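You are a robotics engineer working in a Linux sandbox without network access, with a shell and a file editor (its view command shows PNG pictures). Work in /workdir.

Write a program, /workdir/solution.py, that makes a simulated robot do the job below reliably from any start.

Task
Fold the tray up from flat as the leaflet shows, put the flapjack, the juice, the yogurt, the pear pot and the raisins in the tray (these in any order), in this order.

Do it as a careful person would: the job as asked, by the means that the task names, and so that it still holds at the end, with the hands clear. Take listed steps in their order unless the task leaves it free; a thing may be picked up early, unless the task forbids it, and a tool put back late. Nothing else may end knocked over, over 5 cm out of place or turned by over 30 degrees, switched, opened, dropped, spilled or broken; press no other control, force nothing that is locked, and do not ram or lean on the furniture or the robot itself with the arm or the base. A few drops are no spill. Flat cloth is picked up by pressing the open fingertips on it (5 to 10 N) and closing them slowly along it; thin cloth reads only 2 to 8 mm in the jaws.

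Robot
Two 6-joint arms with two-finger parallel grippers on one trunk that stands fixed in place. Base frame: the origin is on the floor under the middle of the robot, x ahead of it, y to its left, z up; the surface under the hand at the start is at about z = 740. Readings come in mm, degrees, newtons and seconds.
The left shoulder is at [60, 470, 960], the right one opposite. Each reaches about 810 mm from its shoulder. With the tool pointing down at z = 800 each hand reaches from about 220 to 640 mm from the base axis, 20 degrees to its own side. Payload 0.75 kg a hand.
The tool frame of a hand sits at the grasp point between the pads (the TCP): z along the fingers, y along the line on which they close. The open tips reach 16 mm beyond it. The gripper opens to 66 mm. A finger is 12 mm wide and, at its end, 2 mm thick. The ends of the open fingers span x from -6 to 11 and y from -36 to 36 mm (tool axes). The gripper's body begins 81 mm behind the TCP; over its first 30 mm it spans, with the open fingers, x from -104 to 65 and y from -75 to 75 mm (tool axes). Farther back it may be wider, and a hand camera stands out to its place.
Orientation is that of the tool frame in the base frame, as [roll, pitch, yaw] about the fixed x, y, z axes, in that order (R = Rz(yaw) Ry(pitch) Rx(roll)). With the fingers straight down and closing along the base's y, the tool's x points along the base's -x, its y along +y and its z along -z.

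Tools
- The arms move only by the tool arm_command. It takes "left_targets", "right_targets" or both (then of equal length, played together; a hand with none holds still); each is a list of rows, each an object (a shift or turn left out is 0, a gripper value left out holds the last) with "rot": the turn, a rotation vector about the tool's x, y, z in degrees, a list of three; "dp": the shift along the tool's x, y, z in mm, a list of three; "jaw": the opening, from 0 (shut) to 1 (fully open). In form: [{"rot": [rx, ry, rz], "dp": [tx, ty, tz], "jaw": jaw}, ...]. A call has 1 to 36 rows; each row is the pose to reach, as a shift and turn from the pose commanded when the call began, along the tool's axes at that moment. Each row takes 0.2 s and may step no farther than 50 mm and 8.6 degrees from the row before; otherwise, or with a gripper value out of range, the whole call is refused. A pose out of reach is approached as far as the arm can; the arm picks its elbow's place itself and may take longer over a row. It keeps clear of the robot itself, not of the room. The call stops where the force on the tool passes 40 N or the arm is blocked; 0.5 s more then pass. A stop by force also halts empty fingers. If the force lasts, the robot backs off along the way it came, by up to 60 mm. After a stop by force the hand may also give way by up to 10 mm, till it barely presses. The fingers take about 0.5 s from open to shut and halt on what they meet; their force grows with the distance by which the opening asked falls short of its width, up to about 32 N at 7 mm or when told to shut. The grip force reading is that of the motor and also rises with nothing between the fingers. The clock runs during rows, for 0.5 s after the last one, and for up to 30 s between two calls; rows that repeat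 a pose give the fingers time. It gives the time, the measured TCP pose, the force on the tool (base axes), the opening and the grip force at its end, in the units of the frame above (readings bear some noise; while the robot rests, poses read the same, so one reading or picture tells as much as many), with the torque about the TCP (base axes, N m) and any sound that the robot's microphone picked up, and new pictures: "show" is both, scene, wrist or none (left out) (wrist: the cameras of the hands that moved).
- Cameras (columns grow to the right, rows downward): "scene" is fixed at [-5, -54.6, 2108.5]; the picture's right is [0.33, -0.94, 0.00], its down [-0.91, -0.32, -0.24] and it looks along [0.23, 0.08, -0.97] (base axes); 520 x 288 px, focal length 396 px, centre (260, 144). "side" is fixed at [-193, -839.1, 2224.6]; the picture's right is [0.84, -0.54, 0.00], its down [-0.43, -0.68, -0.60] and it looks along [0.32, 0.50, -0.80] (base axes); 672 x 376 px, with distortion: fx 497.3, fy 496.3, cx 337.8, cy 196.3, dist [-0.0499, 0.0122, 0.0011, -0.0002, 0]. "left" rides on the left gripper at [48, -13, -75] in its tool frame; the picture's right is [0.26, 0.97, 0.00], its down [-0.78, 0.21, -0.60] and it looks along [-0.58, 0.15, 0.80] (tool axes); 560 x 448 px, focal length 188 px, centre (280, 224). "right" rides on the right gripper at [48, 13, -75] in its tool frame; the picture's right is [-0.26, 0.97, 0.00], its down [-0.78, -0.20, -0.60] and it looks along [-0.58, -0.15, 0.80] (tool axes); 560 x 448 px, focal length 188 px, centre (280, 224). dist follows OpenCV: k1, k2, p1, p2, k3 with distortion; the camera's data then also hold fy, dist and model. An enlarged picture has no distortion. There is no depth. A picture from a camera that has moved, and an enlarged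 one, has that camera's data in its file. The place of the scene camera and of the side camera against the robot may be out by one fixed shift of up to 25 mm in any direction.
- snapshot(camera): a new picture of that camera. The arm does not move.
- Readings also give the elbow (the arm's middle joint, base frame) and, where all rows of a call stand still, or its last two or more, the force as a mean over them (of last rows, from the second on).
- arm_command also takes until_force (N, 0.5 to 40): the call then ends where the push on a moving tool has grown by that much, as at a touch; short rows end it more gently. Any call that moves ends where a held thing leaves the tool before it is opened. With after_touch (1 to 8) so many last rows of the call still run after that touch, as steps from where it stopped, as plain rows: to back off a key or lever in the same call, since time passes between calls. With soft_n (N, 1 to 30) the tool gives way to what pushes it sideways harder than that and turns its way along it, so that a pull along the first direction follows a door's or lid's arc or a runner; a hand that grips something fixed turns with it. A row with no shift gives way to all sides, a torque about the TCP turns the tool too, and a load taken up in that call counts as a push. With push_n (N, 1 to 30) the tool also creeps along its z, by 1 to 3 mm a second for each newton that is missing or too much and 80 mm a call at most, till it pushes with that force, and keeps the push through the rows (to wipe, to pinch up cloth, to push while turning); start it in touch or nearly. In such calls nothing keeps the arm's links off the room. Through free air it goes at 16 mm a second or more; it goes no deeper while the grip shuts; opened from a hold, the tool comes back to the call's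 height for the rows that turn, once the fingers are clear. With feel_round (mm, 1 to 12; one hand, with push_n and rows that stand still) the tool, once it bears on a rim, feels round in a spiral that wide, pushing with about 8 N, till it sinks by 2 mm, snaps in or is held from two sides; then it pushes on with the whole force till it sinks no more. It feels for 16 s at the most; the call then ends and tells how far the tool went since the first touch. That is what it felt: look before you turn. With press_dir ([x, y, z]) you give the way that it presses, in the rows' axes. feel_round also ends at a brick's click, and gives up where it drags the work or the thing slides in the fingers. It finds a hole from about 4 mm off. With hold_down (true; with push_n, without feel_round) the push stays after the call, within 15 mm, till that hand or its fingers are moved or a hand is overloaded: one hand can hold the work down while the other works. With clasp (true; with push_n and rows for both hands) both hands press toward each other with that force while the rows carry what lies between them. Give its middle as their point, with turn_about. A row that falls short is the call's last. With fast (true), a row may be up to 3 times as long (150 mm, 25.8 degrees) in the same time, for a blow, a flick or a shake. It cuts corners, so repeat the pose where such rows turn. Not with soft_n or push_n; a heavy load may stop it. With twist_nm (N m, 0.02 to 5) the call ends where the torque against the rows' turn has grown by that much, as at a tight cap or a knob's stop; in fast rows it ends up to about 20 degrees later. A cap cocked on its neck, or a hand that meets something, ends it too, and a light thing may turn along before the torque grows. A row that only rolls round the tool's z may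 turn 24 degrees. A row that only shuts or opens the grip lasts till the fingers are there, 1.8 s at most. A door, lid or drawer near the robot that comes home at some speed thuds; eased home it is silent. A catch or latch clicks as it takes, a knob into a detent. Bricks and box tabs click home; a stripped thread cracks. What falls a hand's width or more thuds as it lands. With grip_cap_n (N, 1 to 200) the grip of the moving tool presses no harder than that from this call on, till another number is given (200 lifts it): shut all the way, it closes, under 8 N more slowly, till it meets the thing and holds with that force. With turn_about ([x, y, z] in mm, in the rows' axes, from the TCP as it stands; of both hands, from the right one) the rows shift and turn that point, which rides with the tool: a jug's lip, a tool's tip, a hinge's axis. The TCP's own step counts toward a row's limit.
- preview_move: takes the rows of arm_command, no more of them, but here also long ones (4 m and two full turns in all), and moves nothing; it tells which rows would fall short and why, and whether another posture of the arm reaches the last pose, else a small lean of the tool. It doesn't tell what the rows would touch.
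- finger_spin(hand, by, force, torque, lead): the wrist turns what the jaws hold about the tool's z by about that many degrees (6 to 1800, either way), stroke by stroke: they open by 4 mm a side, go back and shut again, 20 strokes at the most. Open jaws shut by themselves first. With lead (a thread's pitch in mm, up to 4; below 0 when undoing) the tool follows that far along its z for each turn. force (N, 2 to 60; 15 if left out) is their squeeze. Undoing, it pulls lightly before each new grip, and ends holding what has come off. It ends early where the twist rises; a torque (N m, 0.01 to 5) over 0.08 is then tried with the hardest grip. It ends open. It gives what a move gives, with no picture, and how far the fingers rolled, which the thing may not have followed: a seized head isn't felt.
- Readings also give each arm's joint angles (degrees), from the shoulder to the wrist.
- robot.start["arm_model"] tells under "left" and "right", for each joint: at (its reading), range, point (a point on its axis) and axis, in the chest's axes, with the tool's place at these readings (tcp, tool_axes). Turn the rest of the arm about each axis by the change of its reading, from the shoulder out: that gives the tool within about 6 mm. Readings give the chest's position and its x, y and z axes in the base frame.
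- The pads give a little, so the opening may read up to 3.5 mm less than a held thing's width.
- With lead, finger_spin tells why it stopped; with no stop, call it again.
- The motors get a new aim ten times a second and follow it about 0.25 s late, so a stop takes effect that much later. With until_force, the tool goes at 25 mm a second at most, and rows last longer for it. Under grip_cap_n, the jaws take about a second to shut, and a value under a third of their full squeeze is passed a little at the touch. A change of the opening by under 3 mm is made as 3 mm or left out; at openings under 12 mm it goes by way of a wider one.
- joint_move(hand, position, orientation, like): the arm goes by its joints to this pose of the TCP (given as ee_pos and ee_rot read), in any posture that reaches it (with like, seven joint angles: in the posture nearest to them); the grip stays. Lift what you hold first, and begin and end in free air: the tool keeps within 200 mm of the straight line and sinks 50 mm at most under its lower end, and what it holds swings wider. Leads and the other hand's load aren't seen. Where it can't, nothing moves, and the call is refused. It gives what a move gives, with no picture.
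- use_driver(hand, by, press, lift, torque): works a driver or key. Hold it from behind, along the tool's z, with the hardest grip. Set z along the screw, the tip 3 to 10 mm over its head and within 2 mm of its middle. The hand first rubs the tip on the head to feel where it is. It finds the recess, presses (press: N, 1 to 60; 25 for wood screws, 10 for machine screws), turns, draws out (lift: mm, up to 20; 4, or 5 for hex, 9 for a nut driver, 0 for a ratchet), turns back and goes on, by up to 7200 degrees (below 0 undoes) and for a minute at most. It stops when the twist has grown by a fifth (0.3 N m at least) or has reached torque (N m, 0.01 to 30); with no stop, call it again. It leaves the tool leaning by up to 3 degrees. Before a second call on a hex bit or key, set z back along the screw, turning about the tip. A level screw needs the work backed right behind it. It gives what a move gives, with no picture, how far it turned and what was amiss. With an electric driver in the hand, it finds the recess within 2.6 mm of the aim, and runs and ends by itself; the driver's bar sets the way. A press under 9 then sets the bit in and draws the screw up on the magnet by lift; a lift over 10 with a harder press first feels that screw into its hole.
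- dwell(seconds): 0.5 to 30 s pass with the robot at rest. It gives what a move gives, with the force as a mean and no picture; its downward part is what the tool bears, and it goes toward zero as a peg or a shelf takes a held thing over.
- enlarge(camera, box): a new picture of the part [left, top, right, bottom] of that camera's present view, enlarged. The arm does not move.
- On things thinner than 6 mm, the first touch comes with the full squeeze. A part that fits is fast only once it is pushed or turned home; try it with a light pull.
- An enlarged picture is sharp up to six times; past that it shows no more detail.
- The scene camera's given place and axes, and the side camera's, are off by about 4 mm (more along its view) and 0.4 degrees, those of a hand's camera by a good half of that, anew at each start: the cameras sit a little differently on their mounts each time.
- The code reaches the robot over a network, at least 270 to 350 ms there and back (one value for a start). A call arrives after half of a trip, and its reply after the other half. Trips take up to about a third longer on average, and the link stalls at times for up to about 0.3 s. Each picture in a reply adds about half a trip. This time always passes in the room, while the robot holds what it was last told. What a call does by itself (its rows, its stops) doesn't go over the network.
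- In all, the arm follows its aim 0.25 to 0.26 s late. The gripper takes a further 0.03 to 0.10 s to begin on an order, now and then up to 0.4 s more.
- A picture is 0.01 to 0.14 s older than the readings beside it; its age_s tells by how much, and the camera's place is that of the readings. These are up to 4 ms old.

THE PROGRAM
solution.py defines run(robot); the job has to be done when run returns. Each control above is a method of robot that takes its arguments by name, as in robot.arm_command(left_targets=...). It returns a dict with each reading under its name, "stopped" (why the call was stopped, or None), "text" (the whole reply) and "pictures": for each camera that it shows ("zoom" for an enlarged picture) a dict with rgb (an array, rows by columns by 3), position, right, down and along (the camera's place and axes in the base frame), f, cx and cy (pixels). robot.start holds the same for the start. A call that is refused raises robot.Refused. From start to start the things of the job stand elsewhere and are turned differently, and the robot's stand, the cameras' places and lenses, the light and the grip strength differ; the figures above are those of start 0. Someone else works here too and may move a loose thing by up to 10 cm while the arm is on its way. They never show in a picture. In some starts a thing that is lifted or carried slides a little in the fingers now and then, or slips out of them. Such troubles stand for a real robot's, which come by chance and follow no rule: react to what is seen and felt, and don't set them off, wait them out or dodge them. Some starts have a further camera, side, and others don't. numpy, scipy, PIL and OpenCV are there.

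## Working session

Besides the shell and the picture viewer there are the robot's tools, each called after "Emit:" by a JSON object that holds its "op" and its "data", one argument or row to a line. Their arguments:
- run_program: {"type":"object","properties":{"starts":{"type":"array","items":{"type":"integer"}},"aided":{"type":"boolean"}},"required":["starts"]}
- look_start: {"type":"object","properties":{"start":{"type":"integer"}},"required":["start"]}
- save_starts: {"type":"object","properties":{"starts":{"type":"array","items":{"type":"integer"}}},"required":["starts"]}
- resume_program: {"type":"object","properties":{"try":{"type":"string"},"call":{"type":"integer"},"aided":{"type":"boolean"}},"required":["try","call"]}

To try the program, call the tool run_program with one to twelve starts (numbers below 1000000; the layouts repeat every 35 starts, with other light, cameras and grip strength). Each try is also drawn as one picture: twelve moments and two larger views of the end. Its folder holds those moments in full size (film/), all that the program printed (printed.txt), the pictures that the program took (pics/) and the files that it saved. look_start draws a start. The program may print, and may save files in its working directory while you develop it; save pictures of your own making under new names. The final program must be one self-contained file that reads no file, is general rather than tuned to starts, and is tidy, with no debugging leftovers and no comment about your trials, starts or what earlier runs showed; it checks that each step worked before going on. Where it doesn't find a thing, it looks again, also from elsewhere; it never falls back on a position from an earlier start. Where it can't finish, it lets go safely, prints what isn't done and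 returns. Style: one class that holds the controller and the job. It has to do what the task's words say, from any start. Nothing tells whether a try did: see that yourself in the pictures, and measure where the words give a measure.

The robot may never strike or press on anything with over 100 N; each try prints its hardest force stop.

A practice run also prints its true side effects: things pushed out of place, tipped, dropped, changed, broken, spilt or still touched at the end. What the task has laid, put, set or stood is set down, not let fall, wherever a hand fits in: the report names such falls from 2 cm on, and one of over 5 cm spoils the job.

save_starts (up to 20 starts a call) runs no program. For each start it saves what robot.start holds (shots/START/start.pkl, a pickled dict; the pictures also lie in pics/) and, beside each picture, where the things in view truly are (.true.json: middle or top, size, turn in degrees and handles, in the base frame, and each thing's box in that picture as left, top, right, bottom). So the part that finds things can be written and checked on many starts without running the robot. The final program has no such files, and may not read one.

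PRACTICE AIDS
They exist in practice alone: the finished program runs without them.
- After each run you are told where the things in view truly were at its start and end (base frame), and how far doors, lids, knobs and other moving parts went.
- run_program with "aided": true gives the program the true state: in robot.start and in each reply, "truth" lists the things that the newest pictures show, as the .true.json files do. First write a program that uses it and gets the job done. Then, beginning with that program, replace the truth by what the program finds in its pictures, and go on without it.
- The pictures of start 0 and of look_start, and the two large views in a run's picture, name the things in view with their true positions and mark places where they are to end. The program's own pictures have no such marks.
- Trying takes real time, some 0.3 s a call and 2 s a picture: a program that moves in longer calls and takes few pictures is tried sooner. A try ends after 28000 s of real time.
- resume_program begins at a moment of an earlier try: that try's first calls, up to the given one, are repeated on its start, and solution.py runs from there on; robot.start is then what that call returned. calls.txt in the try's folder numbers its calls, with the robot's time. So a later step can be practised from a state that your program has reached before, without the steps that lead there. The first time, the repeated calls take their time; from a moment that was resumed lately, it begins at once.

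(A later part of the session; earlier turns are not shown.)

```bash
cd /workdir && sed -n 160,236p src/b_shapes.py; cat src/d_look.py
```

```text
    for pixels in outlines:
        paint(mask, pixels, 1)
    return mask


def agreement(view, name, parts):
    """By how many pixels the thing's own colour outweighs the table's inside its silhouette."""
    evidence = view.masks[name] - view.masks["table"]
    return cv2.sumElems(cv2.bitwise_and(evidence, evidence, mask=fill(evidence.shape, [project(view, p) for p in parts])))[0]


def unevenness(view, parts):
    """How much the card's brightness varies within the panels as they would be seen; a true panel is evenly lit."""
    labels = np.zeros(view.open.shape, np.uint8)
    order = sorted(parts, key=lambda part: (part[:, 2].max() > TABLE + 20, -np.linalg.norm(part.mean(0) - view.position)))
    for label, part in enumerate(order, 1):
        paint(labels, project(view, part), label)
    labels = labels.flat[view.card]
    return np.sum(view.shades ** 2) - np.sum(np.bincount(labels, view.shades) ** 2 / np.maximum(np.bincount(labels), 1))


def climb(score, x, steps):
    """Steps the numbers up and down for as long as their score rises."""
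    moves, best = np.diag(steps)[steps > 0], score(x)
    for scale in (1, 1, 1, 0.5, 0.5, 0.25):
        for move in scale * np.vstack([moves, -moves]):
            while (tried := score(x + move)) > best:
                x, best = x + move, tried
    return x


def search(view, name, shape, middle, radius, yaws, cell):
    """Slides a shape's silhouette over the table; gives its best pose and how well that matches (up to 1)."""
    def shadow(part):
        return view.position[:2] + (part - view.position)[:, :2] * ((view.position[2] - TABLE) / (view.position[2] - part[:, 2:]))
    shadows = [[(shadow(part) - middle) / cell for part in placed(shape, *middle, yaw)] for yaw in yaws]
    corners = np.vstack([np.vstack(parts) for parts in shadows])
    low, high, steps = np.floor(corners.min(0)) - 7, np.ceil(corners.max(0)) + 7, int(radius / cell)
    grid = np.stack(np.meshgrid(*(np.arange(a - steps, b + steps + 1) for a, b in zip(low, high))), -1) * cell + middle
    evidence = sample(view.masks[name] - view.masks["table"], project(view, np.dstack([grid, np.full(grid.shape[:2], TABLE)])))
    best = (-1, None)
    for yaw, parts in zip(yaws, shadows):
        inside = fill((high - low + 1).astype(int)[::-1], [part - low for part in parts])
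        around = cv2.dilate(inside, np.ones((13, 13), np.uint8)) - inside
        template = (inside / inside.sum() - around / around.sum()).astype(np.float32) / 2
        _, score, _, at = cv2.minMaxLoc(cv2.matchTemplate(evidence, template, cv2.TM_CCORR))
        if score > best[0]:
            best = (score, np.r_[middle + (np.array(at) - steps) * cell, yaw])
    return best[1], best[0]


def match_outline(view, name, parts, reach):
    """Pairs points of the silhouette with the nearest place where the thing's colour ends on the table."""
    pixels = [project(view, part) for part in parts]
    size = view.masks[name].shape
    first, second, share, normals, offset = [], [], [], [], 0
    for uv in pixels:
        hull = cv2.convexHull(uv.astype(np.float32), returnPoints=False)[:, 0]
        for a, b in zip(hull, np.roll(hull, -1)):
            side = uv[b] - uv[a]
            n = min(int(np.linalg.norm(side) / 4) + 1, 150)
            first += [offset + a] * n
            second += [offset + b] * n
            share += list((np.arange(n) + 0.5) / n)
            normals += [np.array([side[1], -side[0]]) / (np.linalg.norm(side) + 1e-9)] * n
        offset += len(uv)
    first, second, share, normals = np.array(first), np.array(second), np.array(share)[:, None], np.array(normals)
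    vertices = np.vstack(parts)
    uv = project(view, vertices[first] * (1 - share) + vertices[second] * share)
    keep = (sample(view.open, uv) > 0.5) & (sample(fill(size, pixels), uv + 2 * normals) == 0)
    along = np.arange(-reach - 4, reach + 4.1, 0.5)
    lines = uv[keep, None] + along[:, None] * normals[keep, None]
    inside, outside = sample(view.masks[name], lines), sample(view.masks["table"], lines)
    at = np.arange(8, len(along) - 8)
    step = outside[:, at + 2] - outside[:, at - 2]
    clean = np.minimum(np.maximum(inside[:, at - 4], inside[:, at - 8]), np.minimum(outside[:, at + 4], outside[:, at + 8]))
    score = (clean > 0.6) * step * np.exp(-(along[at] / reach) ** 2 / 2)

    # ---------------------------------------------------------------- looking

    def look(self, camera):
        """A new view: the camera's place and what each pixel shows, the hand's own fingers left out."""
        picture = self.robot.snapshot(camera=camera)["pictures"][camera]
        masks = colours(picture["rgb"], self.chroma[camera])
        view = SimpleNamespace(**vars(camera_of(picture)), camera=camera, masks=masks, open=np.ones_like(masks["table"]))
        if camera not in SIDE:
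            return view
        arm = self.arms[camera]
        own = moved_camera(view, arm.mount, arm.mount_axes)
        fingers = fill(view.open.shape, [project(own, finger(side, arm.jaw)) for side in (1, -1)])
        fingers[int(view.centre[1] + 0.65 * view.f):] = 1
        view.open -= cv2.dilate(fingers, np.ones((17, 17), np.uint8))
        view.masks = {name: mask * view.open for name, mask in masks.items()}
        view.card = np.flatnonzero(cv2.erode(view.masks["tray"], disc(3)))
        view.shades = chroma_and_light(picture["rgb"])[1].flat[view.card].astype(float)
        R = view.axes @ arm.mount_axes.T
        joints = inverse(camera, view.position - R @ arm.mount, R)
        view.joints = self.read_joints(camera) if joints is None else joints
        return self.corrected(view, arm.offsets, arm.mount_error)

    def corrected(self, view, offsets, mount_error):
        arm = self.arms[view.camera]
        p, R = forward(view.camera, view.joints + offsets)
        return moved_camera(view, p + R @ (arm.mount + mount_error[:3]), R @ turn(mount_error[3:]) @ arm.mount_axes)

    def viewpoints(self, hand, target, distances):
        """Safe, reachable poses (tip, orientation, joints, lean) that put the target in clear view."""
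        arm, body, found = self.arms[hand], hand_points(hand, OPENING)[::3], []
        for lean, R in orientations((15, 30, 45)):
            for away in distances:
                p = target - R @ (arm.mount + away * SIGHT)
                q, points = self.solve(hand, p, R, margin=10), p + body @ R.T
                if (q is not None and q[4] > 15 and points[:, 2].min() > TABLE + SAFE_HEIGHT
                        and 150 < points[:, 0].min() and points[:, 0].max() < 620):
                    found.append(SimpleNamespace(tip=p + R @ TIPS, R=R, joints=q, lean=lean))
        return found

    def look_at(self, hand, target, distance, variant=0):
        """Takes a steep view of the target from a handy pose; each variant is from another side."""
        poses = self.viewpoints(hand, target, (distance, distance + 60))
        if not poses:
            raise Setback(f"the {hand} hand cannot look at {np.round(target)}")
        now = self.read_joints(hand)
        poses.sort(key=lambda pose: pose.lean + 0.15 * np.abs(pose.joints - now).max() + 0.05 * pose.tip[2]
                   + 40 * min(variant, 1) * (pose.R[:, 0] @ self.true_pose(hand)[1][:, 0]))
        self.jump(hand, poses[0].tip, poses[0].R)
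        return self.look(hand)

    def rest(self, hand):
        """Takes the open hand up and to its own side, out of the other's way."""
        self.rise(hand)
        self.jump(hand, rest_place(hand), axes(-UP, [-1, 0, 0]))

    def spot_blank(self):
        """The rough pose of the flat blank, from the fixed camera or else from a hand's."""
        middle = np.array([400.0, -50.0])
        for camera in ("scene", "right", "left"):
            view = self.look(camera) if camera == "scene" else self.look_at(camera, np.r_[middle, TABLE], 420)
            pose, score = search(view, "tray", tray_shape({}), middle, 330, range(-180, 0, 4), 6)
            if camera in SIDE:
                self.rest(camera)
            if score > 0.3:
                return pose
        raise Setback("the flat tray is not in sight")

    def varied_views(self, hand, target):
        """Views of the target from postures that differ as much as can be."""
        poses = self.viewpoints(hand, target, (290, 360))
        joints = np.array([option.joints * [2, 2, 2, 1, 2, 0.7] for option in poses])
        chosen = [int(np.argmin([option.lean for option in poses]))]
        while len(chosen) < 8:
            chosen.append(int(np.linalg.norm(joints[:, None] - joints[chosen], axis=2).min(1).argmax()))
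        views = []
        for i in sorted(chosen, key=lambda i: joints[i, 5]):
            self.jump(hand, poses[i].tip, poses[i].R)
            views.append(self.look(hand))
        self.rest(hand)
        return views

    def reconcile(self, views, pose):
        """Finds the joints' and cameras' errors and the blank's pose with which its views agree.

        Gives the share of the outline that then matches, for the worse hand.
        """
        blank = tray_shape({})

        def scene(x):
            parts, errors = placed(blank, *x[24:]), dict(zip(SIDE, x[:24].reshape(2, 2, 6)))
            return [(self.corrected(view, *errors[view.camera]), parts) for view in views]
        start = np.r_[np.zeros(24), pose]
        spread = np.r_[np.tile(np.repeat([0.5, 1, 0.8, 0.08], 3), 2), 50, 50, 10]
        rough = climb(lambda y: sum(agreement(view, "tray", parts) for view, parts in scene(y)),
                      start, np.r_[np.tile(np.repeat([0, 2, 0, 0], 3), 2), 10, 10, 2])
        x, pairs, _ = fit("tray", scene, start, spread, (16, 8, 4, 3), rough)
        for hand, (offsets, mount_error) in zip(SIDE, x[:24].reshape(2, 2, 6)):
            arm = self.arms[hand]
            arm.offsets, arm.mount_error = offsets, mount_error
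            self.resync(hand, arm.commanded)
        self.set_tray(x[24:])
        return min(np.mean([len(paired.share) / (paired.sought + 1) for view, paired in zip(views, pairs) if view.camera == hand])
                   for hand in SIDE)

    def calibrate(self):
        """Calibrates both arms on the flat blank, and gives the views taken of it."""
        for shift in (0, 40, -40):
            pose = self.spot_blank()
            target = np.array([max(pose[0], 330), pose[1] + shift, TABLE])
            views = [view for hand in SIDE for view in self.varied_views(hand, target)]
            if self.reconcile(views, pose) > 0.45:
                return [self.corrected(view, self.arms[view.camera].offsets, self.arms[view.camera].mount_error) for view in views]
        raise Setback("the hands' views of the flat tray do not agree")

    def set_tray(self, pose):
        self.tray.centre, self.tray.yaw = np.r_[pose[:2], TABLE], wrap(pose[2] + 90, 180) - 90

    def tray_pose(self):
        return np.r_[self.tray.centre[:2], self.tray.yaw]

    def tray_parts(self):
        return placed(tray_shape(self.tray.folds), *self.tray_pose())

    def from_tray(self, point):
        return (point - self.tray.centre) @ about_z(self.tray.yaw)

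    def in_tray(self, point):
        return bool(np.all(np.abs(self.from_tray(point)[:2]) < (105, 75)))

    def follow_tray(self, view):
        """Measures the folded tray's pose anew, and moves what it holds with it; tells whether it was seen."""
        shape, old = tray_shape(self.tray.folds), self.tray_pose()
        starts = [old, search(view, "tray", shape, old[:2], 130, old[2] + np.arange(-45, 46, 5), 5)[0]]
        fits = [fit("tray", lambda x: [(view, placed(shape, *x))], start, np.array([10, 10, 3]), (14, 8, 4, 3)) for start in starts]
        stays, strays = (agreement(view, "tray", placed(shape, *pose)) for pose, _, _ in fits)
        pose, pairs, quality = fits[int(strays > 1.03 * stays)]
        print("FOLLOW", view.camera, old, [(x[0], round(x[2], 2), len(x[1][0].share)) for x in fits], round(stays), round(strays))
        if quality < 0.35 or len(pairs[0].share) < 40:
            return False
        held = [(food, self.from_tray(food.position)) for food in self.foods.values() if self.in_tray(food.position)]
        self.tray.centre, self.tray.yaw = np.r_[pose[:2], TABLE], pose[2]
        for food, slot in held:
            food.position, food.R = self.spot("right", *slot), about_z(pose[2] - old[2]) @ food.R
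        return True

    def map_table(self, views):
        """Notes where most views show bare table, how far back it is open along each line of y, and where it ends."""
        cells = np.dstack([*np.meshgrid(np.arange(0, 900, 5), np.arange(-800, 800, 5)), np.full((320, 180), TABLE)])
        votes = sum(sample((view.masks["table"] > 0.7) - 0.4 * view.open, project(view, cells))
                    * ((cells - view.position) @ view.axes[:, 2] > 50) for view in views)
        bare = cv2.morphologyEx(np.uint8(votes > 0.7), cv2.MORPH_OPEN, disc(3))
        room = 5 * cv2.distanceTransform(bare, cv2.DIST_L2, 5)
        self.bare = cells[::4, ::4][room[::4, ::4] > 45]
        back = np.maximum(grey_closing((cells[..., 0] * bare).max(1), 41), 520)
        self.back = np.c_[back, cells[:, 0, 1]][::2]
        top = cv2.dilate(fill(bare.shape, [np.argwhere(room.T > 45)]), disc(19)) * (cells[..., 0] < back[:, None])
        self.inland = 5 * cv2.distanceTransform(top, cv2.DIST_L2, 5)

    def over_table(self, points, margin=0):
        return sample(self.inland, (points[..., :2] + [0, 800]) / 5) > margin

    def against_table(self, view):
        """The view with card's colour counted only in front of the table; the floor and the leaflet have it too."""
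        pixels = np.dstack(np.indices(view.open.shape)[::-1])
        table, card = self.over_table(on_level(view, pixels, TABLE)[0]), view.masks["tray"]
        masks = {"tray": card * table, "table": np.where(table, view.masks["table"], np.maximum(view.masks["table"], (view.open - card) / 2))}
        kept = table.flat[view.card]
        return SimpleNamespace(**{**vars(view), "masks": masks, "card": view.card[kept], "shades": view.shades[kept]})

    def recognise(self, name, views):
        """Takes the food's pose from the best sighting in these views; tells whether there was a good one."""
        found = [seen for view in views for seen in sightings(view, name, self.tray_parts()) if seen.score > (0.65 if upright(seen) else 0.8)]
        if found:
            self.foods[name] = max(found, key=lambda seen: seen.score - seen.range / 3000 + 0.08 * upright(seen))
        return bool(found)

    def survey(self, names, views=(), least=0):
        """Looks over the table, from at least so many places, until these foods are found."""
        missing = [name for name in names if not self.recognise(name, views)]
        views = list(views)
        stations = [(hand, np.array([x, -y * SIDE[hand], TABLE]), variant) for variant in (0, 1)
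                    for pair in (((430, 300), (430, 540)), ((280, 400), (280, 120)), ((560, 330), (520, 60)))
                    for hand in SIDE for x, y in pair]
        for i, (hand, target, variant) in enumerate(stations):
            if i >= least and not missing:
                break
            self.use(hand)
            views.append(self.look_at(hand, target, 340, variant))
            missing = [name for name in missing if not self.recognise(name, views[-1:])]
        for name in missing:
            self.foods.pop(name, None)
        return views

    def use(self, hand):
        """Gets one hand up into free air and sends the other to rest."""
        self.rise(hand)
        if np.linalg.norm(self.tip(OTHER[hand]) - rest_place(OTHER[hand])) > 40:
            self.rest(OTHER[hand])
```

```bash
cd /workdir && cat src/e_fold.py
```

```text
    # ---------------------------------------------------------------- folding the tray

    def spot(self, hand, x, y, z):
        """A point of the tray frame, with x counted toward the hand's own end."""
        return self.tray.centre + self.way(hand, x, y, z)

    def way(self, hand, x, y, z):
        return about_z(self.tray.yaw) @ [SIDE[hand] * x, y, z]

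    def stance(self, hand, lean_x=0.0, lean_y=0.0, camera=0.0):
        """The tool leaning toward the hand's own end and toward Y, its camera at that bearing."""
        return axes(-self.way(hand, tan(lean_x), tan(lean_y), 1), self.way(hand, cos(camera), sin(camera), 0))

    def holds_down(self, hand, x, y):
        return self.arms[hand].push[2] < -10 and np.linalg.norm(self.tip(hand) - self.spot(hand, x, y, 3)) < 16

    def hold_down(self, hand, x, y):
        """Presses the tray's floor on the table, leaning away from the other end, and slides a strayed tray back."""
        R, home = self.stance(hand, 25, 0, 180), np.r_[self.working_pose()[:2], TABLE] - self.tray.centre
        self.rise(hand)
        self.jump(hand, self.spot(hand, x + 35, y, 170), R)
        self.move(hand, goal(self.spot(hand, x, y, 60), R, 24), goal(self.spot(hand, x, y, 14)), free=True)
        self.move(hand, goal(self.spot(hand, x, y, 5)), goal(push=-19 * UP), step=3)
        if np.linalg.norm(home) > 32:
            self.move(hand, goal(push=14 * (0.5 * unit(home) - UP)))
            self.slide_tray(hand, home)
            self.move(hand, goal(self.tip(hand), push=-19 * UP))

    def stand_by(self, hand):
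        """Brings the hand to its place above its end of the tray, from where its camera sees it."""
        self.rise(hand)
        self.jump(hand, self.spot(hand, 150, 0, 225), self.stance(hand, 15, 0, -90))

    def inspect(self, hand):
        """Looks at the hand's end of the tray from three sides, and at foods that do not show where they were."""
        self.rise(hand)
        views = []
        for lean in (-28, 25):
            with self.attempt():
                self.jump(hand, self.spot(hand, 250, 3.2 * lean, 190), self.stance(hand, 35, lean))
                views.append(self.look(hand))
        self.stand_by(hand)
        views.append(self.look(hand))
        self.measure_folds(hand, [self.against_table(view) for view in views])
        for name, food in list(self.foods.items()):
            if not any(shows(view, name, food) for view in views):
                self.recognise(name, views)

    def measure_folds(self, hand, views):
        """Finds the tray's pose and the angles at the hand's end: the states that explain the views best, refined."""
        creases = [("wall", 1), ("ear", hand, 1), ("wall", -1), ("ear", hand, -1)] + [(crease, hand) for crease, *_ in FLAP]

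        def scene(x):
            parts = placed(tray_shape({**self.tray.folds, **dict(zip(creases, x[3:]))}), *x[:3])
            return [(view, parts) for view in views]

        def score(x):
            return sum(agreement(view, "tray", parts) - 6 * unevenness(view, parts) for view, parts in scene(x))

        def settle(pose):
            x = np.r_[pose, [self.tray.folds.get(crease, 0) for crease in creases]]
            for _ in range(2):
                for i, states in ((7, END_STATES), (3, SIDE_STATES), (5, SIDE_STATES)):
                    x = max((np.r_[x[:i], state, x[i + len(state):]] for state in states), key=score)
                x = climb(score, x, np.r_[4, 4, 1, np.zeros(7)])
            return x
        old = self.tray_pose()
        strayed, _ = search(views[-1], "tray", tray_shape(self.tray.folds), old[:2], 130, old[2] + np.arange(-40, 41, 4), 5)
        rough = max(settle(old), settle(strayed), key=score)
        x, _, quality = fit("tray", scene, rough, np.r_[10, 10, 3, 8, 4, 8, 4, 8, 4, 4], (8, 6, 4, 3))
        self.note_folds(hand, creases, x, quality)
        if quality < 0.3:
            raise Setback("the tray does not look as it should")
        self.set_tray(x[:3])
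        self.tray.folds.update(zip(creases, np.clip(x, rough - 20, rough + 20)[3:]))

    def peel(self, hand, pivot, edge, y, rise, tool_rise):
        """Lifts a flat panel by the friction of one pad on its edge, far enough to leave it raised."""
        out, R = self.way(hand, 1, 0, 0), self.stance(hand, 3.5, 0, -90)
        self.steer(hand, R, out)
        self.move(hand, goal(self.spot(hand, edge + 8, y, 100), R, OPENING), goal(self.spot(hand, edge + 8, y, 14)), free=True)
        self.move(hand, goal(self.spot(hand, edge + 6, y, 0)), goal(push=-6 * UP),
                  goal(self.spot(hand, edge, y, 0), push=-6 * UP - 4 * out), goal(push=-5 * UP - 7 * out), goal(), step=3)
        self.note("peel in", hand)
        axis, hinge = np.cross(out, UP), self.spot(hand, pivot, y, 1.4)
        arc = [goal(hinge + turn(a * axis) @ ((edge - pivot) * out - 1.5 * UP), turn(a * tool_rise / rise * axis) @ R,
                    push=-6 * turn(a * axis) @ out) for a in np.linspace(0, rise, 13)]
        self.move(hand, *arc)
        self.note("peel up", hand)
        self.move(hand, goal(push=np.zeros(3)), goal(self.aimed(hand) + 20 * out + 15 * UP), goal(self.aimed(hand) + 20 * out + 60 * UP))

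    def lift_ear(self, hand, s):
        self.peel(hand, 110, 182.5, 97 * s, 45, 30)

    def lift_flap(self, hand):
        self.peel(hand, 169.7, 224.5, 0, 65, 18)

    def start_wall(self, hand, s):
        """Pinches the raised ear across its edges and turns it, and the wall with it, about the wall's crease."""
        R = self.stance(hand, camera=-2.5 * s)
        self.steer(hand)
        self.move(hand, goal(self.spot(hand, 150, 101.5 * s, 70), R, OPENING), goal(self.spot(hand, 150, 101.5 * s, 30)), free=True)
        self.move(hand, goal(self.spot(hand, 150, 101.5 * s, 4.5)), goal(jaw=0), goal(), goal(), step=6)
        self.note("pinch", hand)
        hinge, grip = self.spot(hand, 150, 76.5 * s, 1.4), self.aimed(hand)
        axis = np.cross(self.way(hand, 0, s, 0), UP)
        arc = [goal(hinge + turn(a * axis) @ (grip - hinge), turn(a * axis) @ R) for a in np.linspace(0, 50, 16)]
        self.move(hand, *arc[1:])
        self.note("turned", hand)
        self.move(hand, goal(jaw=56), goal(), *arc[14:5:-1], goal(arc[6][0] + 70 * UP))

    def raise_wall(self, hand, s):
        """Pushes the wall upright, straightens its ear, which would block it, and folds it well over."""
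        def behind(a):
            r, below = (53.3, 12) if a < 80 else (41, 0)
            y, z = 76.5 + r * cos(a) + 1.5 * sin(a), 1.4 + r * sin(a) - 1.5 * cos(a)
            return goal(self.spot(hand, 92, s * (y - below / 6), max(z - below, 5)),
                        push=self.way(hand, 0, -s * sin(a), min(cos(a), 0)) * np.interp(a, [90, 140], [0, 6]))
        R, start = self.stance(hand, 18, 8 * s), self.tray.folds["wall", s]
        self.steer(hand, R, self.way(hand, 0, s, 0))
        outside = 76.5 + 53.3 * cos(start) + 13
        self.move(hand, goal(self.spot(hand, 92, s * outside, 85), R, OPENING),
                  goal(self.spot(hand, 92, s * outside, max(53.3 * sin(start) - 14, 6))), free=True)
        self.note("behind", hand)
        self.move(hand, *map(behind, np.arange(start, 88, 8)), behind(88), step=15)
        self.note("upright", hand)
        fork = [goal(self.spot(hand, 95, s * np.interp(a, [0, 60], [80, 84]), 41), self.stance(hand, 12, 0, s * a)) for a in (20, 60, 100)]
        self.move(hand, *fork)
        self.note("fork", hand)
        self.move(hand, *fork[1::-1], goal(behind(88)[0], self.stance(hand, 18, 12 * s)))
        self.move(hand, *map(behind, np.linspace(96, 153 + 3 * s, 8)), step=15)
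        self.note("over", hand)
        self.wait(10)
        self.move(hand, *map(behind, np.linspace(140, 60, 9)), goal(self.spot(hand, 110, s * 110, 110)), step=15)

    def fold_ear(self, hand, s):
        """Sweeps the ear of a standing wall far enough round that it stays across the tray.

        The pad pushes low and rises on the way, which keeps the ear's corner from digging into the flap.
        """
        def beside(a):
            return goal(self.spot(hand, 110 + 52 * cos(a), s * (80 - 52 * sin(a)), np.interp(a, [5, 100], [14, 36])))
        R = self.stance(hand, 20, 3 * s)
        self.steer(hand, R, self.way(hand, 0, s, 0))
        self.move(hand, goal(beside(-55)[0] + 85 * UP, R, OPENING), beside(-55), free=True)
        self.move(hand, *map(beside, np.linspace(-38, 130, 15)), until_force=24)
        self.note("ear over", hand)
        self.wait(2)
        self.move(hand, *map(beside, np.linspace(120, 55, 6)), goal(beside(55)[0] + 75 * UP))

    def raise_end(self, hand):
        """Curls the end flap up with one fingertip, lifts its outer wall by the edge and pushes that upright."""
        def around(pivot, r, a):
            return goal(self.spot(hand, pivot + r * cos(a), 0, 1.4 + r * sin(a)))
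        R = self.stance(hand, 27, 0, -90)
        self.steer(hand, R, self.way(hand, 1, 0, 0))
        self.move(hand, goal(self.spot(hand, 238, 0, 70), R, OPENING), goal(self.spot(hand, 238, 0, 12)), free=True)
        self.move(hand, goal(self.spot(hand, 234, 0, 5)), goal(self.spot(hand, 220, 0, 5)), step=8)
        self.note("under", hand)
        self.move(hand, *(around(170, r, a) for r, a in zip(np.linspace(48, 36, 10), np.linspace(12, 100, 10))))
        self.note("curled", hand)
        self.move(hand, around(170, 30, 60), around(170, 18, 25), around(170, 12, 2), step=10)
        self.note("low", hand)
        self.move(hand, *(around(113.2, r, a) for r, a in ((48, 0), (43, 4), (42, 14), (43, 24))), step=5)
        self.note("under2", hand)
        self.move(hand, *(around(115, 41, a) for a in np.linspace(32, 96, 9)))
        self.note("end up", hand)
        self.wait(5)
        self.move(hand, *(around(115, 41, a) for a in np.linspace(85, 35, 6)), goal(self.spot(hand, 200, 0, 45)),
                  goal(self.spot(hand, 215, 0, 140)))

    def square_wall(self, hand, s):
        """Pushes the wall in until its ears lie on the floor; ears that stand higher keep the end from rolling over them."""
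        R = self.stance(hand, 18, 8 * s)
        self.steer(hand, R, self.way(hand, 0, s, 0))
        self.move(hand, goal(self.spot(hand, 70, 106 * s, 130), R, OPENING), goal(self.spot(hand, 70, 106 * s, 44)), free=True)
        self.move(hand, goal(self.spot(hand, 70, 78 * s, 42)), goal(push=self.way(hand, 0, -5 * s, 0)), goal(), goal(), step=10)
        self.note("square", hand)
        self.move(hand, goal(self.spot(hand, 70, 100 * s, 42), push=np.zeros(3)), goal(self.spot(hand, 85, 100 * s, 130)))

    def roll_end(self, hand):
        """One fingertip rolls the inner wall over the ears and draws it down, while the other backs the outer wall."""
        def inner_tip(x, z, lean=50, opening=54):
            R = self.stance(hand, lean, 0, -90)
            return goal(self.spot(hand, x + opening / 2 * cos(lean), 0, z - opening / 2 * sin(lean)), R, opening)
        self.stand_by(hand)
        self.move(hand, inner_tip(205, 125), inner_tip(195, 64), free=True)
        self.move(hand, inner_tip(155, 63), inner_tip(134, 74), inner_tip(114, 79), step=15)
        self.squeeze(hand, *(inner_tip(*place) for place in ROLL), step=4, angle=3)
        self.note("low", hand)

    def set_tabs(self, hand):
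        """Pinches the rolled wall shut and bears down on it, so that its tabs click into their slots."""
        self.squeeze(hand, goal(self.spot(hand, 109.8, 0, 12), jaw=0), goal(), goal())
        self.note("pinched", hand)
        if self.reply[hand + "_grip_width"] > 11:
            self.squeeze(hand, goal(self.tip(hand), jaw=0, push=8 * UP), goal(), goal(push=np.zeros(3)))
            self.note("eased", hand)
        if self.reply[hand + "_grip_width"] > 11:
            raise Setback(f"the {hand} inner wall does not close")
        self.squeeze(hand, goal(self.tip(hand), push=-20 * UP), goal(), goal())
        self.squeeze(hand, goal(self.spot(hand, 109.8, 0, 4), push=-20 * UP), *[goal()] * 4, grip_cap_n=10)
        self.note("floor", hand)

    def press_tabs(self, hand):
        """Keeps the wall pinched, leans aside and brings it in reach of the other hand, which presses on its top."""
        other, loose = OTHER[hand], np.zeros(3)
        self.squeeze(hand, goal(self.tip(hand), jaw=20, push=loose), goal(self.spot(hand, 107, 0, 16)),
                     goal(self.spot(hand, 107, -11, 18), self.stance(hand, 0, -40, -90)))
        self.squeeze(hand, goal(self.spot(hand, 109.8, -11, 18), jaw=0), *[goal()] * 3, goal(push=-6 * UP), grip_cap_n=8)
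        clear = goal(self.spot(other, 40, 54, 100), self.stance(other, 31, 0, 180))
        self.move(other, goal(push=loose), goal(self.aimed(other) + 90 * UP), clear, free=True)
        slide = np.array([0, -45 * SIDE[hand] - self.tip(hand)[1], 0])
        self.slide_tray(hand, slide)
        top = self.spot(hand, abs(self.from_tray(self.tip(hand))[0]) - 1, 55, 58)
        down = self.way(hand, 0.35, 0.2, -0.92)
        try:
            for height in (32, 20, 12, 6):
                self.move(other, goal(top + height * UP), free=True)
            self.move(other, goal(top), goal(push=12 * down), goal(), goal(top - 3 * UP, push=29 * down), goal(), goal(), step=3)
            self.note("top", other)
            self.grip(hand, 14)
            self.grip(hand, 0, 10)
            self.note("helped", hand)
        finally:
            self.move(other, goal(push=loose), goal(top + 25 * UP), clear)
        self.slide_tray(hand, np.r_[self.working_pose()[:2], TABLE] - self.tray.centre)
        self.hold_down(other, 30, 0)

    def slide_tray(self, hand, shift):
        self.move(hand, goal(self.aimed(hand) + shift), step=10)
        self.tray.centre = self.tray.centre + shift

    def press_top(self, hand, y):
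        """Presses on the rolled wall so that its tabs go right down into their slots."""
        self.move(hand, goal(self.spot(hand, 109, y, 85), self.stance(hand), OPENING), goal(self.spot(hand, 109, y, 68)), free=True)
        self.move(hand, goal(self.spot(hand, 109, y, 57)), goal(push=-18 * UP), goal(), step=3)
        self.move(hand, goal(push=-np.clip(18 + 29 - self.reply[hand + "_ft_force"][2], 18, 30) * UP), *[goal()] * 6)
        self.note("pressed", hand)
        self.move(hand, goal(push=np.zeros(3)), goal(self.spot(hand, 109, y, 100)))

    def squeeze(self, hand, *way, step=4, **options):
        """A move with closing jaws. The robot breaks it off when card yields, so it is taken up again."""
        for _ in range(4):
            try:
                return self.move(hand, *way, step=step, **options)
            except Setback:
                if "left the tool" not in (self.reply["stopped"] or ""):
                    raise
                self.move(OTHER[hand], goal(push=-19 * UP))
                way = way[np.argmin([np.inf if tip is None else np.linalg.norm(tip - self.tip(hand)) for tip, *_ in way]):]

    def next_fold(self):
        """The step that the leaflet asks for next: where the tray is held down, the method and its arguments."""
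        def angle(*crease):
            return self.tray.folds.get(crease, 0)
        for s in (1, -1):
            if angle("wall", s) < 70:
                step = self.raise_wall if angle("wall", s) > 12 else self.start_wall if angle("ear", "right", s) > 8 else self.lift_ear
                return (5, -20 * s), step, ("right", s)
        ends = [hand for hand in SIDE if hand not in self.tray.locked]
        for hand, s in product(ends, (1, -1)):
            if angle("ear", hand, s) < 50:
                return (5, 20) if hand == "right" else (30, 0), self.fold_ear, (hand, s)
        hand = ends[-1]
        step = self.lock_end if angle("outer", hand) > 25 else self.raise_end if angle("top", hand) + angle("inner", hand) > 12 else self.lift_flap
        return (30, 0), step, (hand,)

    def close_end(self, hand):
        """Rolls an end and sets its tabs, with the other hand's help if they do not click."""
        if not self.tray.locked:
            for s in (1, -1):
                self.square_wall(hand, s)
        self.roll_end(hand)
        self.set_tabs(hand)
        if self.clicks < 2:
            self.press_tabs(hand)
        self.move(hand, goal(self.tip(hand), push=-3 * UP), goal(jaw=36), goal(), goal(push=np.zeros(3)),
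                  goal(self.spot(hand, 109, 0, 85)), grip_cap_n=200)
        self.inspect(hand)

    def lock_end(self, hand):
        """Closes an end and, if it stays shut by itself, presses it home; over each tab, too, if they have not clicked."""
        if self.tray.folds["outer", hand] < 80:
            self.clicks = 0
            self.close_end(hand)
        if self.tray.folds["outer", hand] > 80:
            for y in [0] if self.clicks > 1 else [-38, 38, 0]:
                with self.attempt():
                    self.press_top(hand, y)
            print("HEIGHT", self.clicks)
            self.tray.locked.add(hand)

    def fold_tray(self):
        """One hand holds the tray down; the other does the next step and looks what has come of it."""
        tries, seen = Counter(), False
        for hand in SIDE:
            self.rest(hand)
        while len(self.tray.locked) < 2:
            place, step, arguments = self.next_fold()
            hand = arguments[0]
            tries[step, arguments] += 1
            if tries[step, arguments] > 9:
                raise Setback(f"a fold does not succeed ({step.__name__.replace('_', ' ')}, {hand} hand)")
            self.clear_room(self.work_room(self.working_pose()))
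            with self.attempt():
                if not self.holds_down(OTHER[hand], *place):
                    self.stand_by(hand)
                    self.hold_down(OTHER[hand], *place)
                elif seen:
                    print("STEP", step.__name__, arguments)
                    step(*arguments)
            seen = False
            with self.attempt():
                self.inspect(hand)
                seen = True
                if self.tray.folds["outer", hand] < 80:
                    self.tray.locked.discard(hand)
        self.tray.folds = dict.fromkeys(self.tray.folds, 90)
        for hand in SIDE:
            self.stand_by(hand)
```

```bash
cd /workdir && cat src/f_foods.py src/g_job.py
```

```text
    # ---------------------------------------------------------------- handling the foods

    def obstacles(self, held):
        blocks = [block(*PLATE)]
        for name, food in self.foods.items():
            if name != held:
                half = np.array(FOODS[name].size) / 2
                blocks.append(block(-half, half, food.position, food.R, half[0] if FOODS[name].profile else 0))
        if self.tray.folds:
            blocks += [block(*wall, self.tray.centre, about_z(self.tray.yaw)) for wall in WALLS]
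        return blocks

    def clearance(self, points, blocks):
        """The least distance of the points from the blocks and from the leaflet, which leans back."""
        ahead = points[:, 0] - tan(LEAFLET_LEAN) * (points[:, 2] - TABLE)
        far = ahead > self.back[:, 0].min() - 30
        gaps = np.hypot(np.maximum(self.back[:, 0] - ahead[far, None], 0) * cos(LEAFLET_LEAN), self.back[:, 1] - points[far, 1:2])
        return min(distance(points, blocks), gaps.min(initial=30) - 5)

    def strain(self, hand, p, R, opening, blocks, margin):
        """What speaks against this pose of the hand, as a cost; infinite if it is unusable."""
        q = self.solve(hand, p, R, margin=5)
        if q is None or q[4] < 12 or q[2] < 25 or self.solve(hand, p + 70 * UP, R) is None:
            return np.inf
        body, (read_p, read_R) = hand_points(hand, opening), forward(hand, q)
        points = p + body @ R.T
        gap = min(self.clearance(points, blocks), distance(read_p + body @ read_R.T, [block(*PLATE)]) - 7)
        if gap < 2.5 or points[body[:, 2] < -60, 2].min() < TABLE + 20:
            return np.inf
        return 4 * max(margin - gap, 0) + 0.5 * max(55 - q[2], 0) + 0.5 * max(15 - np.abs(q[:, None] - RANGE).min(), 0)

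    def pick_pose(self, name, grasp):
        """The TCP pose of a grasp on the food as it lies now, the fingertips just clear of the ground."""
        food = self.foods[name]
        R, p = food.R @ grasp.R, food.position + food.R @ grasp.place
        lowest = (p + finger(1, OPENING)[::3] @ R.T)[:, 2].min()
        return p + max(self.ground(food.position) + 3 - lowest, 0) * UP, R

    def ground(self, point):
        """The height of the table, or of the tray's floor, under the point."""
        return TABLE + 2.8 * self.in_tray(point)

    def grasps(self, name):
        """The best grasp, in the food's own frame, for each hand, lean and width."""
        kind, food, blocks, best = FOODS[name], self.foods[name], self.obstacles(name), {}
        height = min(kind.grip - kind.size[2] / 2, np.inf if upright(food) else 8)
        for hand, heading, lean in product(SIDE, range(0, 360, 15 if kind.profile else 90), range(-50, 51, 10)):
            width = kind.size[heading % 180 == 0]
            tool = about_z(heading) @ axes(-UP, [-1, 0, 0]) @ about_y(lean)
            for slack, back, aside, surcharge in HOLDS[:2] if kind.profile else HOLDS:
                grasp = SimpleNamespace(hand=hand, width=width, opening=min(width + slack, OPENING), kind=(name, hand, lean, width),
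                                        R=tool, place=about_z(heading) @ [aside, 0, height] - back * tool[:, 2])
                p, R = self.pick_pose(name, grasp)
                grasp.cost = (surcharge + 0.5 * abs(lean) + 0.8 * (width - kind.size[1]) + 0.03 * abs(p[1] + 470 * SIDE[hand])
                              + 15 * self.tried[grasp.kind])
                rival = best.get(grasp.kind, (np.inf,))[0]
                if grasp.cost < rival and width < OPENING - 8 and R[2, 2] < -cos(55) and abs(R[2, 1]) < 0.1:
                    grasp.cost += self.strain(hand, p, R, grasp.opening, blocks, 16)
                    if grasp.cost < rival:
                        best[grasp.kind] = grasp.cost, grasp
        return [grasp for _, grasp in best.values()]

    def route(self, name, grasp, middle, spin):
        """TCP poses that take the held food level from its place to `middle`, upright and turned by `spin`."""
        food, (p, R) = self.foods[name], self.pick_pose(name, grasp)
        righting = np.cross(food.R[:, 2], UP)
        righting = righting / (np.linalg.norm(righting) + 1e-9) * np.degrees(np.arccos(np.clip(food.R[2, 2], -1, 1)))
        steps = max(np.linalg.norm(middle - food.position) / 25, abs(spin) / 15, np.linalg.norm(righting) / 15)
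        poses = []
        for u in np.linspace(0, 1, int(steps) + 2):
            turned = about_z(u * spin) @ turn(u * righting)
            poses.append((food.position + u * (middle - food.position) + turned @ (p - food.position), turned @ R))
        return poses

    def least_lifts(self, name, grasp, poses, blocks):
        """How high each pose has to be for the hand and a sagging food to pass clear; None if they cannot."""
        food, (p, R) = self.foods[name], poses[0]
        points = food.position + food_points(name) @ food.R.T
        load = np.vstack([hand_points(grasp.hand, grasp.width), (points - p) @ R, (points - 12 * UP - p) @ R])
        lift, lifts = 25, []
        for p, R in poses:
            margin = min(14, 2 + 0.3 * np.linalg.norm(p - poses[0][0]), 2 + 0.3 * np.linalg.norm(p - poses[-1][0]))
            points = p + load @ R.T
            while lift < 140 and (points[:, 2].min() + lift < TABLE + 10 or self.clearance(points + lift * UP, blocks) < margin):
                lift += 10
            lifts.append(lift)
        lifts = lifts[1:] + lifts[-1:]
        usable = lift < 140 and self.passable(grasp.hand, [(p + lift * UP, R) for (p, R), lift in zip(poses, lifts)])
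        return lifts if usable else None

    def plan(self, name, spots):
        """The cheapest way to take the food to one of the spots, each a cost, a place and the allowed yaws."""
        kind, food, blocks = FOODS[name], self.foods[name], self.obstacles(name)
        options, best = [], SimpleNamespace(cost=np.inf)
        for grasp in self.grasps(name):
            upright = self.route(name, grasp, food.position, 0)[-1]
            yaw = bearing((upright[1] @ grasp.R.T)[:, 0])
            for cost, place, yaws in spots:
                spins = np.arange(-270, 271, 15) if kind.profile or not yaws else \
                    [wrap(wanted - yaw, 180) + half for wanted in yaws for half in (-180, 0, 180)]
                options += [(grasp.cost + cost + 0.05 * abs(spin), grasp, upright, place, spin) for spin in spins]
        for cost, grasp, (p, R), place, spin in sorted(options, key=lambda option: option[0])[:12000]:
            if cost >= best.cost:
                break
            middle = np.r_[place[:2], self.ground(place) + kind.size[2] / 2]
            p, R = middle + about_z(spin) @ (p - food.position), about_z(spin) @ R
            cost += self.strain(grasp.hand, p, R, min(grasp.width + 10, OPENING), blocks, 10)
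            if cost < best.cost:
                gap = distance(middle + food_points(name) @ (R @ grasp.R.T).T, blocks)
                cost += 4 * max(10 - gap, 0) if gap > 3 else np.inf
            if cost < best.cost:
                lifts = self.least_lifts(name, grasp, self.route(name, grasp, middle, spin), blocks)
                cost += 0.12 * max(lifts[-1] - (85 if self.in_tray(middle) else 25), 0) if lifts else np.inf
            if cost < best.cost:
                best = SimpleNamespace(cost=cost, grasp=grasp, middle=middle, spin=spin, lifts=lifts)
        if best.cost == np.inf:
            raise Setback(f"there is no safe way to move the {name}")
        return best

    def locate(self, name):
        """Makes sure that the food has a known place."""
        if name not in self.foods:
            self.survey([name])
        if name not in self.foods:
            raise Setback(f"the {name} is not in sight")

    def still_there(self, name, hand):
        """Looks at the food again and tells whether it is where the plan has it."""
        before, view = self.foods[name], self.look(hand)
        if not self.recognise(name, [view]) and not shows(view, name, before, 0.6):
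            del self.foods[name]
            self.rise(hand)
            self.recognise(name, [self.look_at(hand, np.r_[before.position[:2], TABLE], 320)])
            self.locate(name)
            return False
        now = self.foods[name]
        if FOODS[name].profile and now.R[:, 2] @ before.R[:, 2] > 0.999:
            now.R = before.R
        elif not FOODS[name].profile and np.trace(now.R @ before.R.T) < 1:
            now.R = about_z(180) @ now.R
        return np.linalg.norm(now.position - before.position) < 10 and np.linalg.norm(turn_vector(now.R @ before.R.T)) < 8

    def approach(self, name, spots):
        """Brings a hand just above the food, following it if it has been moved; gives the plan."""
        for _ in range(5):
            plan = self.plan(name, spots)
            hand, food = plan.grasp.hand, self.foods[name]
            self.tried[plan.grasp.kind] += 1
            p, R = self.pick_pose(name, plan.grasp)
            near = np.r_[(p + R @ TIPS)[:2], (food.position + food_points(name) @ food.R.T)[:, 2].max() + 22]
            high = self.above(hand, near + R[:, 2] / R[2, 2] * (TABLE + SAFE_HEIGHT - near[2]), R)
            self.use(hand)
            self.jump(hand, high, R)
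            if self.still_there(name, hand):
                self.move(hand, goal(high, R, plan.grasp.opening), goal(near), free=True)
                if self.still_there(name, hand):
                    return plan
            print("MOVED", name, food.position, self.foods[name].position)
        raise Setback(f"the {name} does not stay in one place")

    def above(self, hand, tip, R):
        """The place at a safe height over the tip, drawn toward the shoulder if the arm is too short there."""
        inward = unit(np.r_[60 - tip[0], -470 * SIDE[hand] - tip[1], 0])
        places = [np.r_[tip[:2], TABLE + SAFE_HEIGHT] + back * inward for back in range(0, 100, 10)]
        return next((place for place in places if self.solve(hand, place - R @ TIPS, R) is not None), places[0])

    def rise(self, hand):
        """Lets go of what the hand holds, takes it straight up to a safe height and opens it."""
        self.steer(hand)
        tip, R, width = self.aimed(hand), self.arms[hand].aim[1], self.reply[hand + "_grip_width"]
        if width > self.arms[hand].jaw + 4:
            self.grip(hand, min(width + 25, OPENING))
        if tip[2] < TABLE + SAFE_HEIGHT - 15:
            self.move(hand, goal(push=np.zeros(3)), goal(tip + min(60, TABLE + SAFE_HEIGHT - tip[2]) * UP), goal(self.above(hand, tip, R)))
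        if self.arms[hand].jaw < OPENING:
            self.grip(hand, OPENING)

    def carry(self, name, spots):
        """Picks the food up and sets it down upright on one of the spots, or puts it back if the tray has been moved."""
        plan = self.approach(name, spots)
        grasp, hand, food = plan.grasp, plan.grasp.hand, self.foods[name]
        tips = [(p + R @ TIPS, R) for p, R in self.route(name, grasp, plan.middle, plan.spin)]
        way = [goal(tip + lift * UP, R) for (tip, R), lift in zip(tips, plan.lifts)]
        (pick, R), (place, turned) = tips[0], tips[-1]
        self.note_plan(name, plan)
        try:
            self.move(hand, goal(np.r_[pick[:2], self.aimed(hand)[2] - 14], R, grasp.opening), free=True, step=10)
            self.move(hand, goal(pick), step=12)
            width = self.grip(hand, 0, FOODS[name].squeeze)
            if not grasp.width - 10 < width < grasp.width + 4:
                raise Setback(f"the fingers close to {width:.0f} mm on the {name}")
            self.note("held", hand)
            sunk = (pick[2] - self.tip(hand)[2]) * UP
            self.move(hand, goal(pick + 10 * UP), *way, free=True, step=20)
            middle = plan.middle
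            if self.tray.locked and self.in_tray(middle):
                slot = self.from_tray(middle)
                self.follow_tray(self.look(hand))
                middle = self.spot("right", *slot)
            if np.linalg.norm(middle - plan.middle) > 12:
                self.move(hand, *way[::-1], free=True, step=20)
                self.set_down(hand, pick - sunk)
                raise Setback("the tray has been moved")
            self.set_down(hand, place - sunk + middle - plan.middle)
            food.position, food.R = middle, turned @ grasp.R.T
        finally:
            self.grip(hand, min(grasp.width + 10, OPENING))
            self.rise(hand)
        view = self.look(hand)
        self.recognise(name, [view])
        self.note_food(name, hand)
        if not shows(view, name, food) or not upright(self.foods[name]):
            raise Setback(f"the {name} does not stand where it was put")
        self.tried.clear()

    def set_down(self, hand, tip):
        self.move(hand, goal(np.r_[tip[:2], self.aimed(hand)[2] - 5]), goal(tip + 12 * UP), step=15)
        self.note("low", hand)
        self.move(hand, goal(tip - 1.5 * UP), step=4)
        self.note("down", hand)

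    def in_the_way(self, name, position, room):
        half = np.array(FOODS[name].size) / 2
        return distance(np.array([[*position[:2], TABLE + 2 * half[2]], [*position[:2], TABLE]]), room) - np.hypot(*half[:2]) < 10

    def table_spots(self, name, room):
        """Bare places outside the room, those near the food and far from the others first."""
        others, here = self.obstacles(name), self.foods[name].position
        spots = [(0.04 * np.linalg.norm(place - here) + 0.3 * max(100 - distance(place[None], others), 0), place, None)
                 for place in self.bare if place[0] < 540 and not self.in_the_way(name, place, room)]
        return sorted(spots, key=lambda spot: spot[0])[:60:2]

    def tray_spots(self, name):
        """Places in the tray: the middle for the flapjack, else a corner, best on the food's side and in front if it is tall."""
        slots, yaws = ([(0, 0)], [90]) if name == "flapjack" else (product((-55, 55), (-31, 31)), [0, 90])
        tall, side = FOODS[name].size[2] > 80, self.from_tray(self.foods[name].position)[0]
        return [(0.5 * np.hypot(dx, dy) + 30 * (x * side < 0) + 20 * (tall == (y > 0)), self.spot("right", x + dx, y + dy, 0),
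                 [self.tray.yaw + yaw for yaw in yaws]) for x, y in slots for dx, dy in product((-6, 0, 6), repeat=2)]

    def clear_room(self, room):
        """Moves every food that stands in these blocks to a bare place nearby, the tallest first."""
        for name in 5 * list(FOODS)[::-1]:
            if name in self.foods and self.in_the_way(name, self.foods[name].position, room):
                with self.attempt():
                    self.carry(name, self.table_spots(name, room))

    # ---------------------------------------------------------------- the job

    def working_pose(self):
        """Where both hands can work on the tray, between the robot's base plate and the leaflet."""
        leaflet = self.back[np.abs(self.back[:, 1] + 45) < 230, 0].min()
        return np.array([np.clip(leaflet - 172, 380, 398), -45, -90])

    def work_room(self, pose):
        return [block(*corners, np.r_[pose[:2], TABLE], about_z(pose[2])) for corners in WORK_ROOM]

    def find_blank(self, hand):
        """Measures the flat blank's pose anew."""
        blank = tray_shape({})
        for variant in (0, 1, 1):
            view = self.look_at(hand, self.tray.centre, 330, variant)
            rough, _ = search(view, "tray", blank, self.tray.centre[:2], 160, self.tray.yaw + np.arange(-60, 61, 3), 5)
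            pose, _, quality = fit("tray", lambda x: [(view, placed(blank, *x))], rough, np.array([20, 20, 5]), (14, 8, 4, 3))
            if quality > 0.5:
                return self.set_tray(pose)
        raise Setback("the flat tray is not where it was")

    def blank_moves(self, pose):
        """Ways to bring the blank nearer to the pose: a cost, the hand, the poses passed, the fingertips' place and force.

        It is turned by pushing the edge of an end flap, and then, or if need be before, slid by pressing on its floor.
        """
        now = self.tray_pose()
        off, moves = pose - now, []
        for hand, e in SIDE.items():
            if abs(off[2]) > 4:
                pivot = np.array([-80.0 * e, 0, 0])
                poses = [now + (about_z(now[2]) - about_z(now[2] + a)) @ pivot + a * UP for a in np.linspace(-3 * np.sign(off[2]), off[2], 8)]
                moves.append((0, hand, poses, [207 * e, -77 * e * np.sign(off[2]), 0], 9))
            if abs(off[0]) > 7 or abs(off[1]) > 15:
                moves += [(500, hand, np.linspace(now, np.r_[pose[:2], now[2]], 8), [x * e, 0, 3], 14) for x in (20, 70)]
        return moves

    def place_blank(self):
        """Brings the blank to the working pose, moving foods out of its way and out of the working room."""
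        pose, failures = self.working_pose(), Counter()
        for _ in range(14):
            self.clear_room(self.work_room(pose))
            moves, options = self.blank_moves(pose), []
            if not moves:
                return
            for (cost, hand, poses, contact, force), (lean, R) in product(moves, orientations((15, 28, 38))):
                way = [placed([np.array(contact)], *on_way)[0] for on_way in poses]
                cost += max(self.strain(hand, tip - R @ TIPS, R, 0, [block(*PLATE)], 20) for tip in (way[0], way[-1]))
                if cost < np.inf and self.passable(hand, [(tip - R @ TIPS, R) for tip in way]):
                    cost += 0.5 * lean + 80 * digging(hand, way[-1], R, way[-1] - way[0]) + 0.1 * np.linalg.norm((poses[-1] - pose)[:2])
                    cost += 1000 * (not self.over_table(np.array(way), 15).all()) + 200 * failures[hand, force]
                    options.append((cost, hand, poses, way, R, force))
            if not options:
                break
            _, hand, poses, way, R, force = min(options, key=lambda option: option[0])
            print("DRAG", hand, way[0], way[-1], R[:, 2], digging(hand, way[-1], R, way[-1] - way[0]))
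            swept = [block((-x, -y, 0), (x, y, 200), np.r_[on_way[:2], TABLE], about_z(on_way[2]))
                     for on_way in poses for x, y in ((195, 140), (240, 90))]
            self.clear_room(self.work_room(pose) + swept + [block((-90, -90, 0), (90, 90, 200), tip, radius=90) for tip in way])
            failures[hand, force] += 1
            with self.attempt():
                self.drag(hand, way, R, force)
                failures.clear()
                self.set_tray(poses[-1])
            self.use(hand)
            self.find_blank(hand)
        raise Setback("the flat tray cannot be brought between the hands")

    def drag(self, hand, way, R, force):
        """Presses the shut fingertips down at the start of the way and draws them along it, easing off if they dig in."""
        self.use(hand)
        self.jump(hand, self.above(hand, way[0], R), R)
        self.move(hand, goal(way[0] + 70 * UP, R, 3), goal(way[0] + 12 * UP), free=True)
        self.move(hand, goal(way[0]), goal(push=-force * UP), step=3)
        pressure = force
        for a, b in zip(way, way[1:]):
            pressure -= 0.5 * max(self.reply[hand + "_ft_force"][2] - force - 6, 0)
            self.move(hand, goal(b, push=0.5 * force * unit(b - a) - pressure * UP), step=10)
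        self.note("dragged", hand)

    def check_tray(self):
        """Looks into the tray from above; a food counts as packed if it shows upright in its place there."""
        self.use("right")
        inside = {name for name, food in self.foods.items() if self.in_tray(food.position) and upright(food)}
        self.packed, found = set(), False
        for variant in (0, 1, 1):
            view = self.look_at("right", self.tray.centre, 340, variant)
            found = self.follow_tray(view) or found
            self.packed |= {name for name in inside if shows(view, name, self.foods[name])}
            if found and self.packed == inside:
                return
        if not found:
            raise Setback("the folded tray is not in sight")

    def pack(self, name):
        """Puts one food in the tray, first standing it up on the table if it has fallen over."""
        self.locate(name)
        if not upright(self.foods[name]):
            self.carry(name, self.table_spots(name, self.work_room(self.tray_pose())))
        self.carry(name, self.tray_spots(name))
        self.packed.add(name)

    def pack_foods(self):
        """Packs the foods, the lowest first, so that the fingers never have to pass a taller one."""
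        self.check_tray()
        for _ in range(3):
            for name, again in product(FOODS, range(4)):
                with self.attempt():
                    if again and name not in self.packed:
                        self.check_tray()
                    if name not in self.packed:
                        self.pack(name)
            self.check_tray()
            if len(self.packed) == len(FOODS):
                return

    def prepare(self):
        for hand in SIDE:
            self.rest(hand)
        self.map_table(self.survey(FOODS, self.calibrate(), least=4))

    def run(self):
        """Does the job, takes the hands clear and names whatever is left undone."""
        with self.attempt():
            self.prepare()
            self.place_blank()
            self.fold_tray()
            self.pack_foods()
        for hand in SIDE:
            with self.attempt():
                self.rest(hand)
        undone = [f"putting the {name} in the tray" for name in FOODS if name not in self.packed]
        if len(self.tray.locked) < 2:
            undone.insert(0, "folding the tray up")
        if undone:
            print(f"Not done: {', '.join(undone)}. The last trouble: {self.trouble}.")


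def run(robot):
    TrayPacker(robot).run()
```

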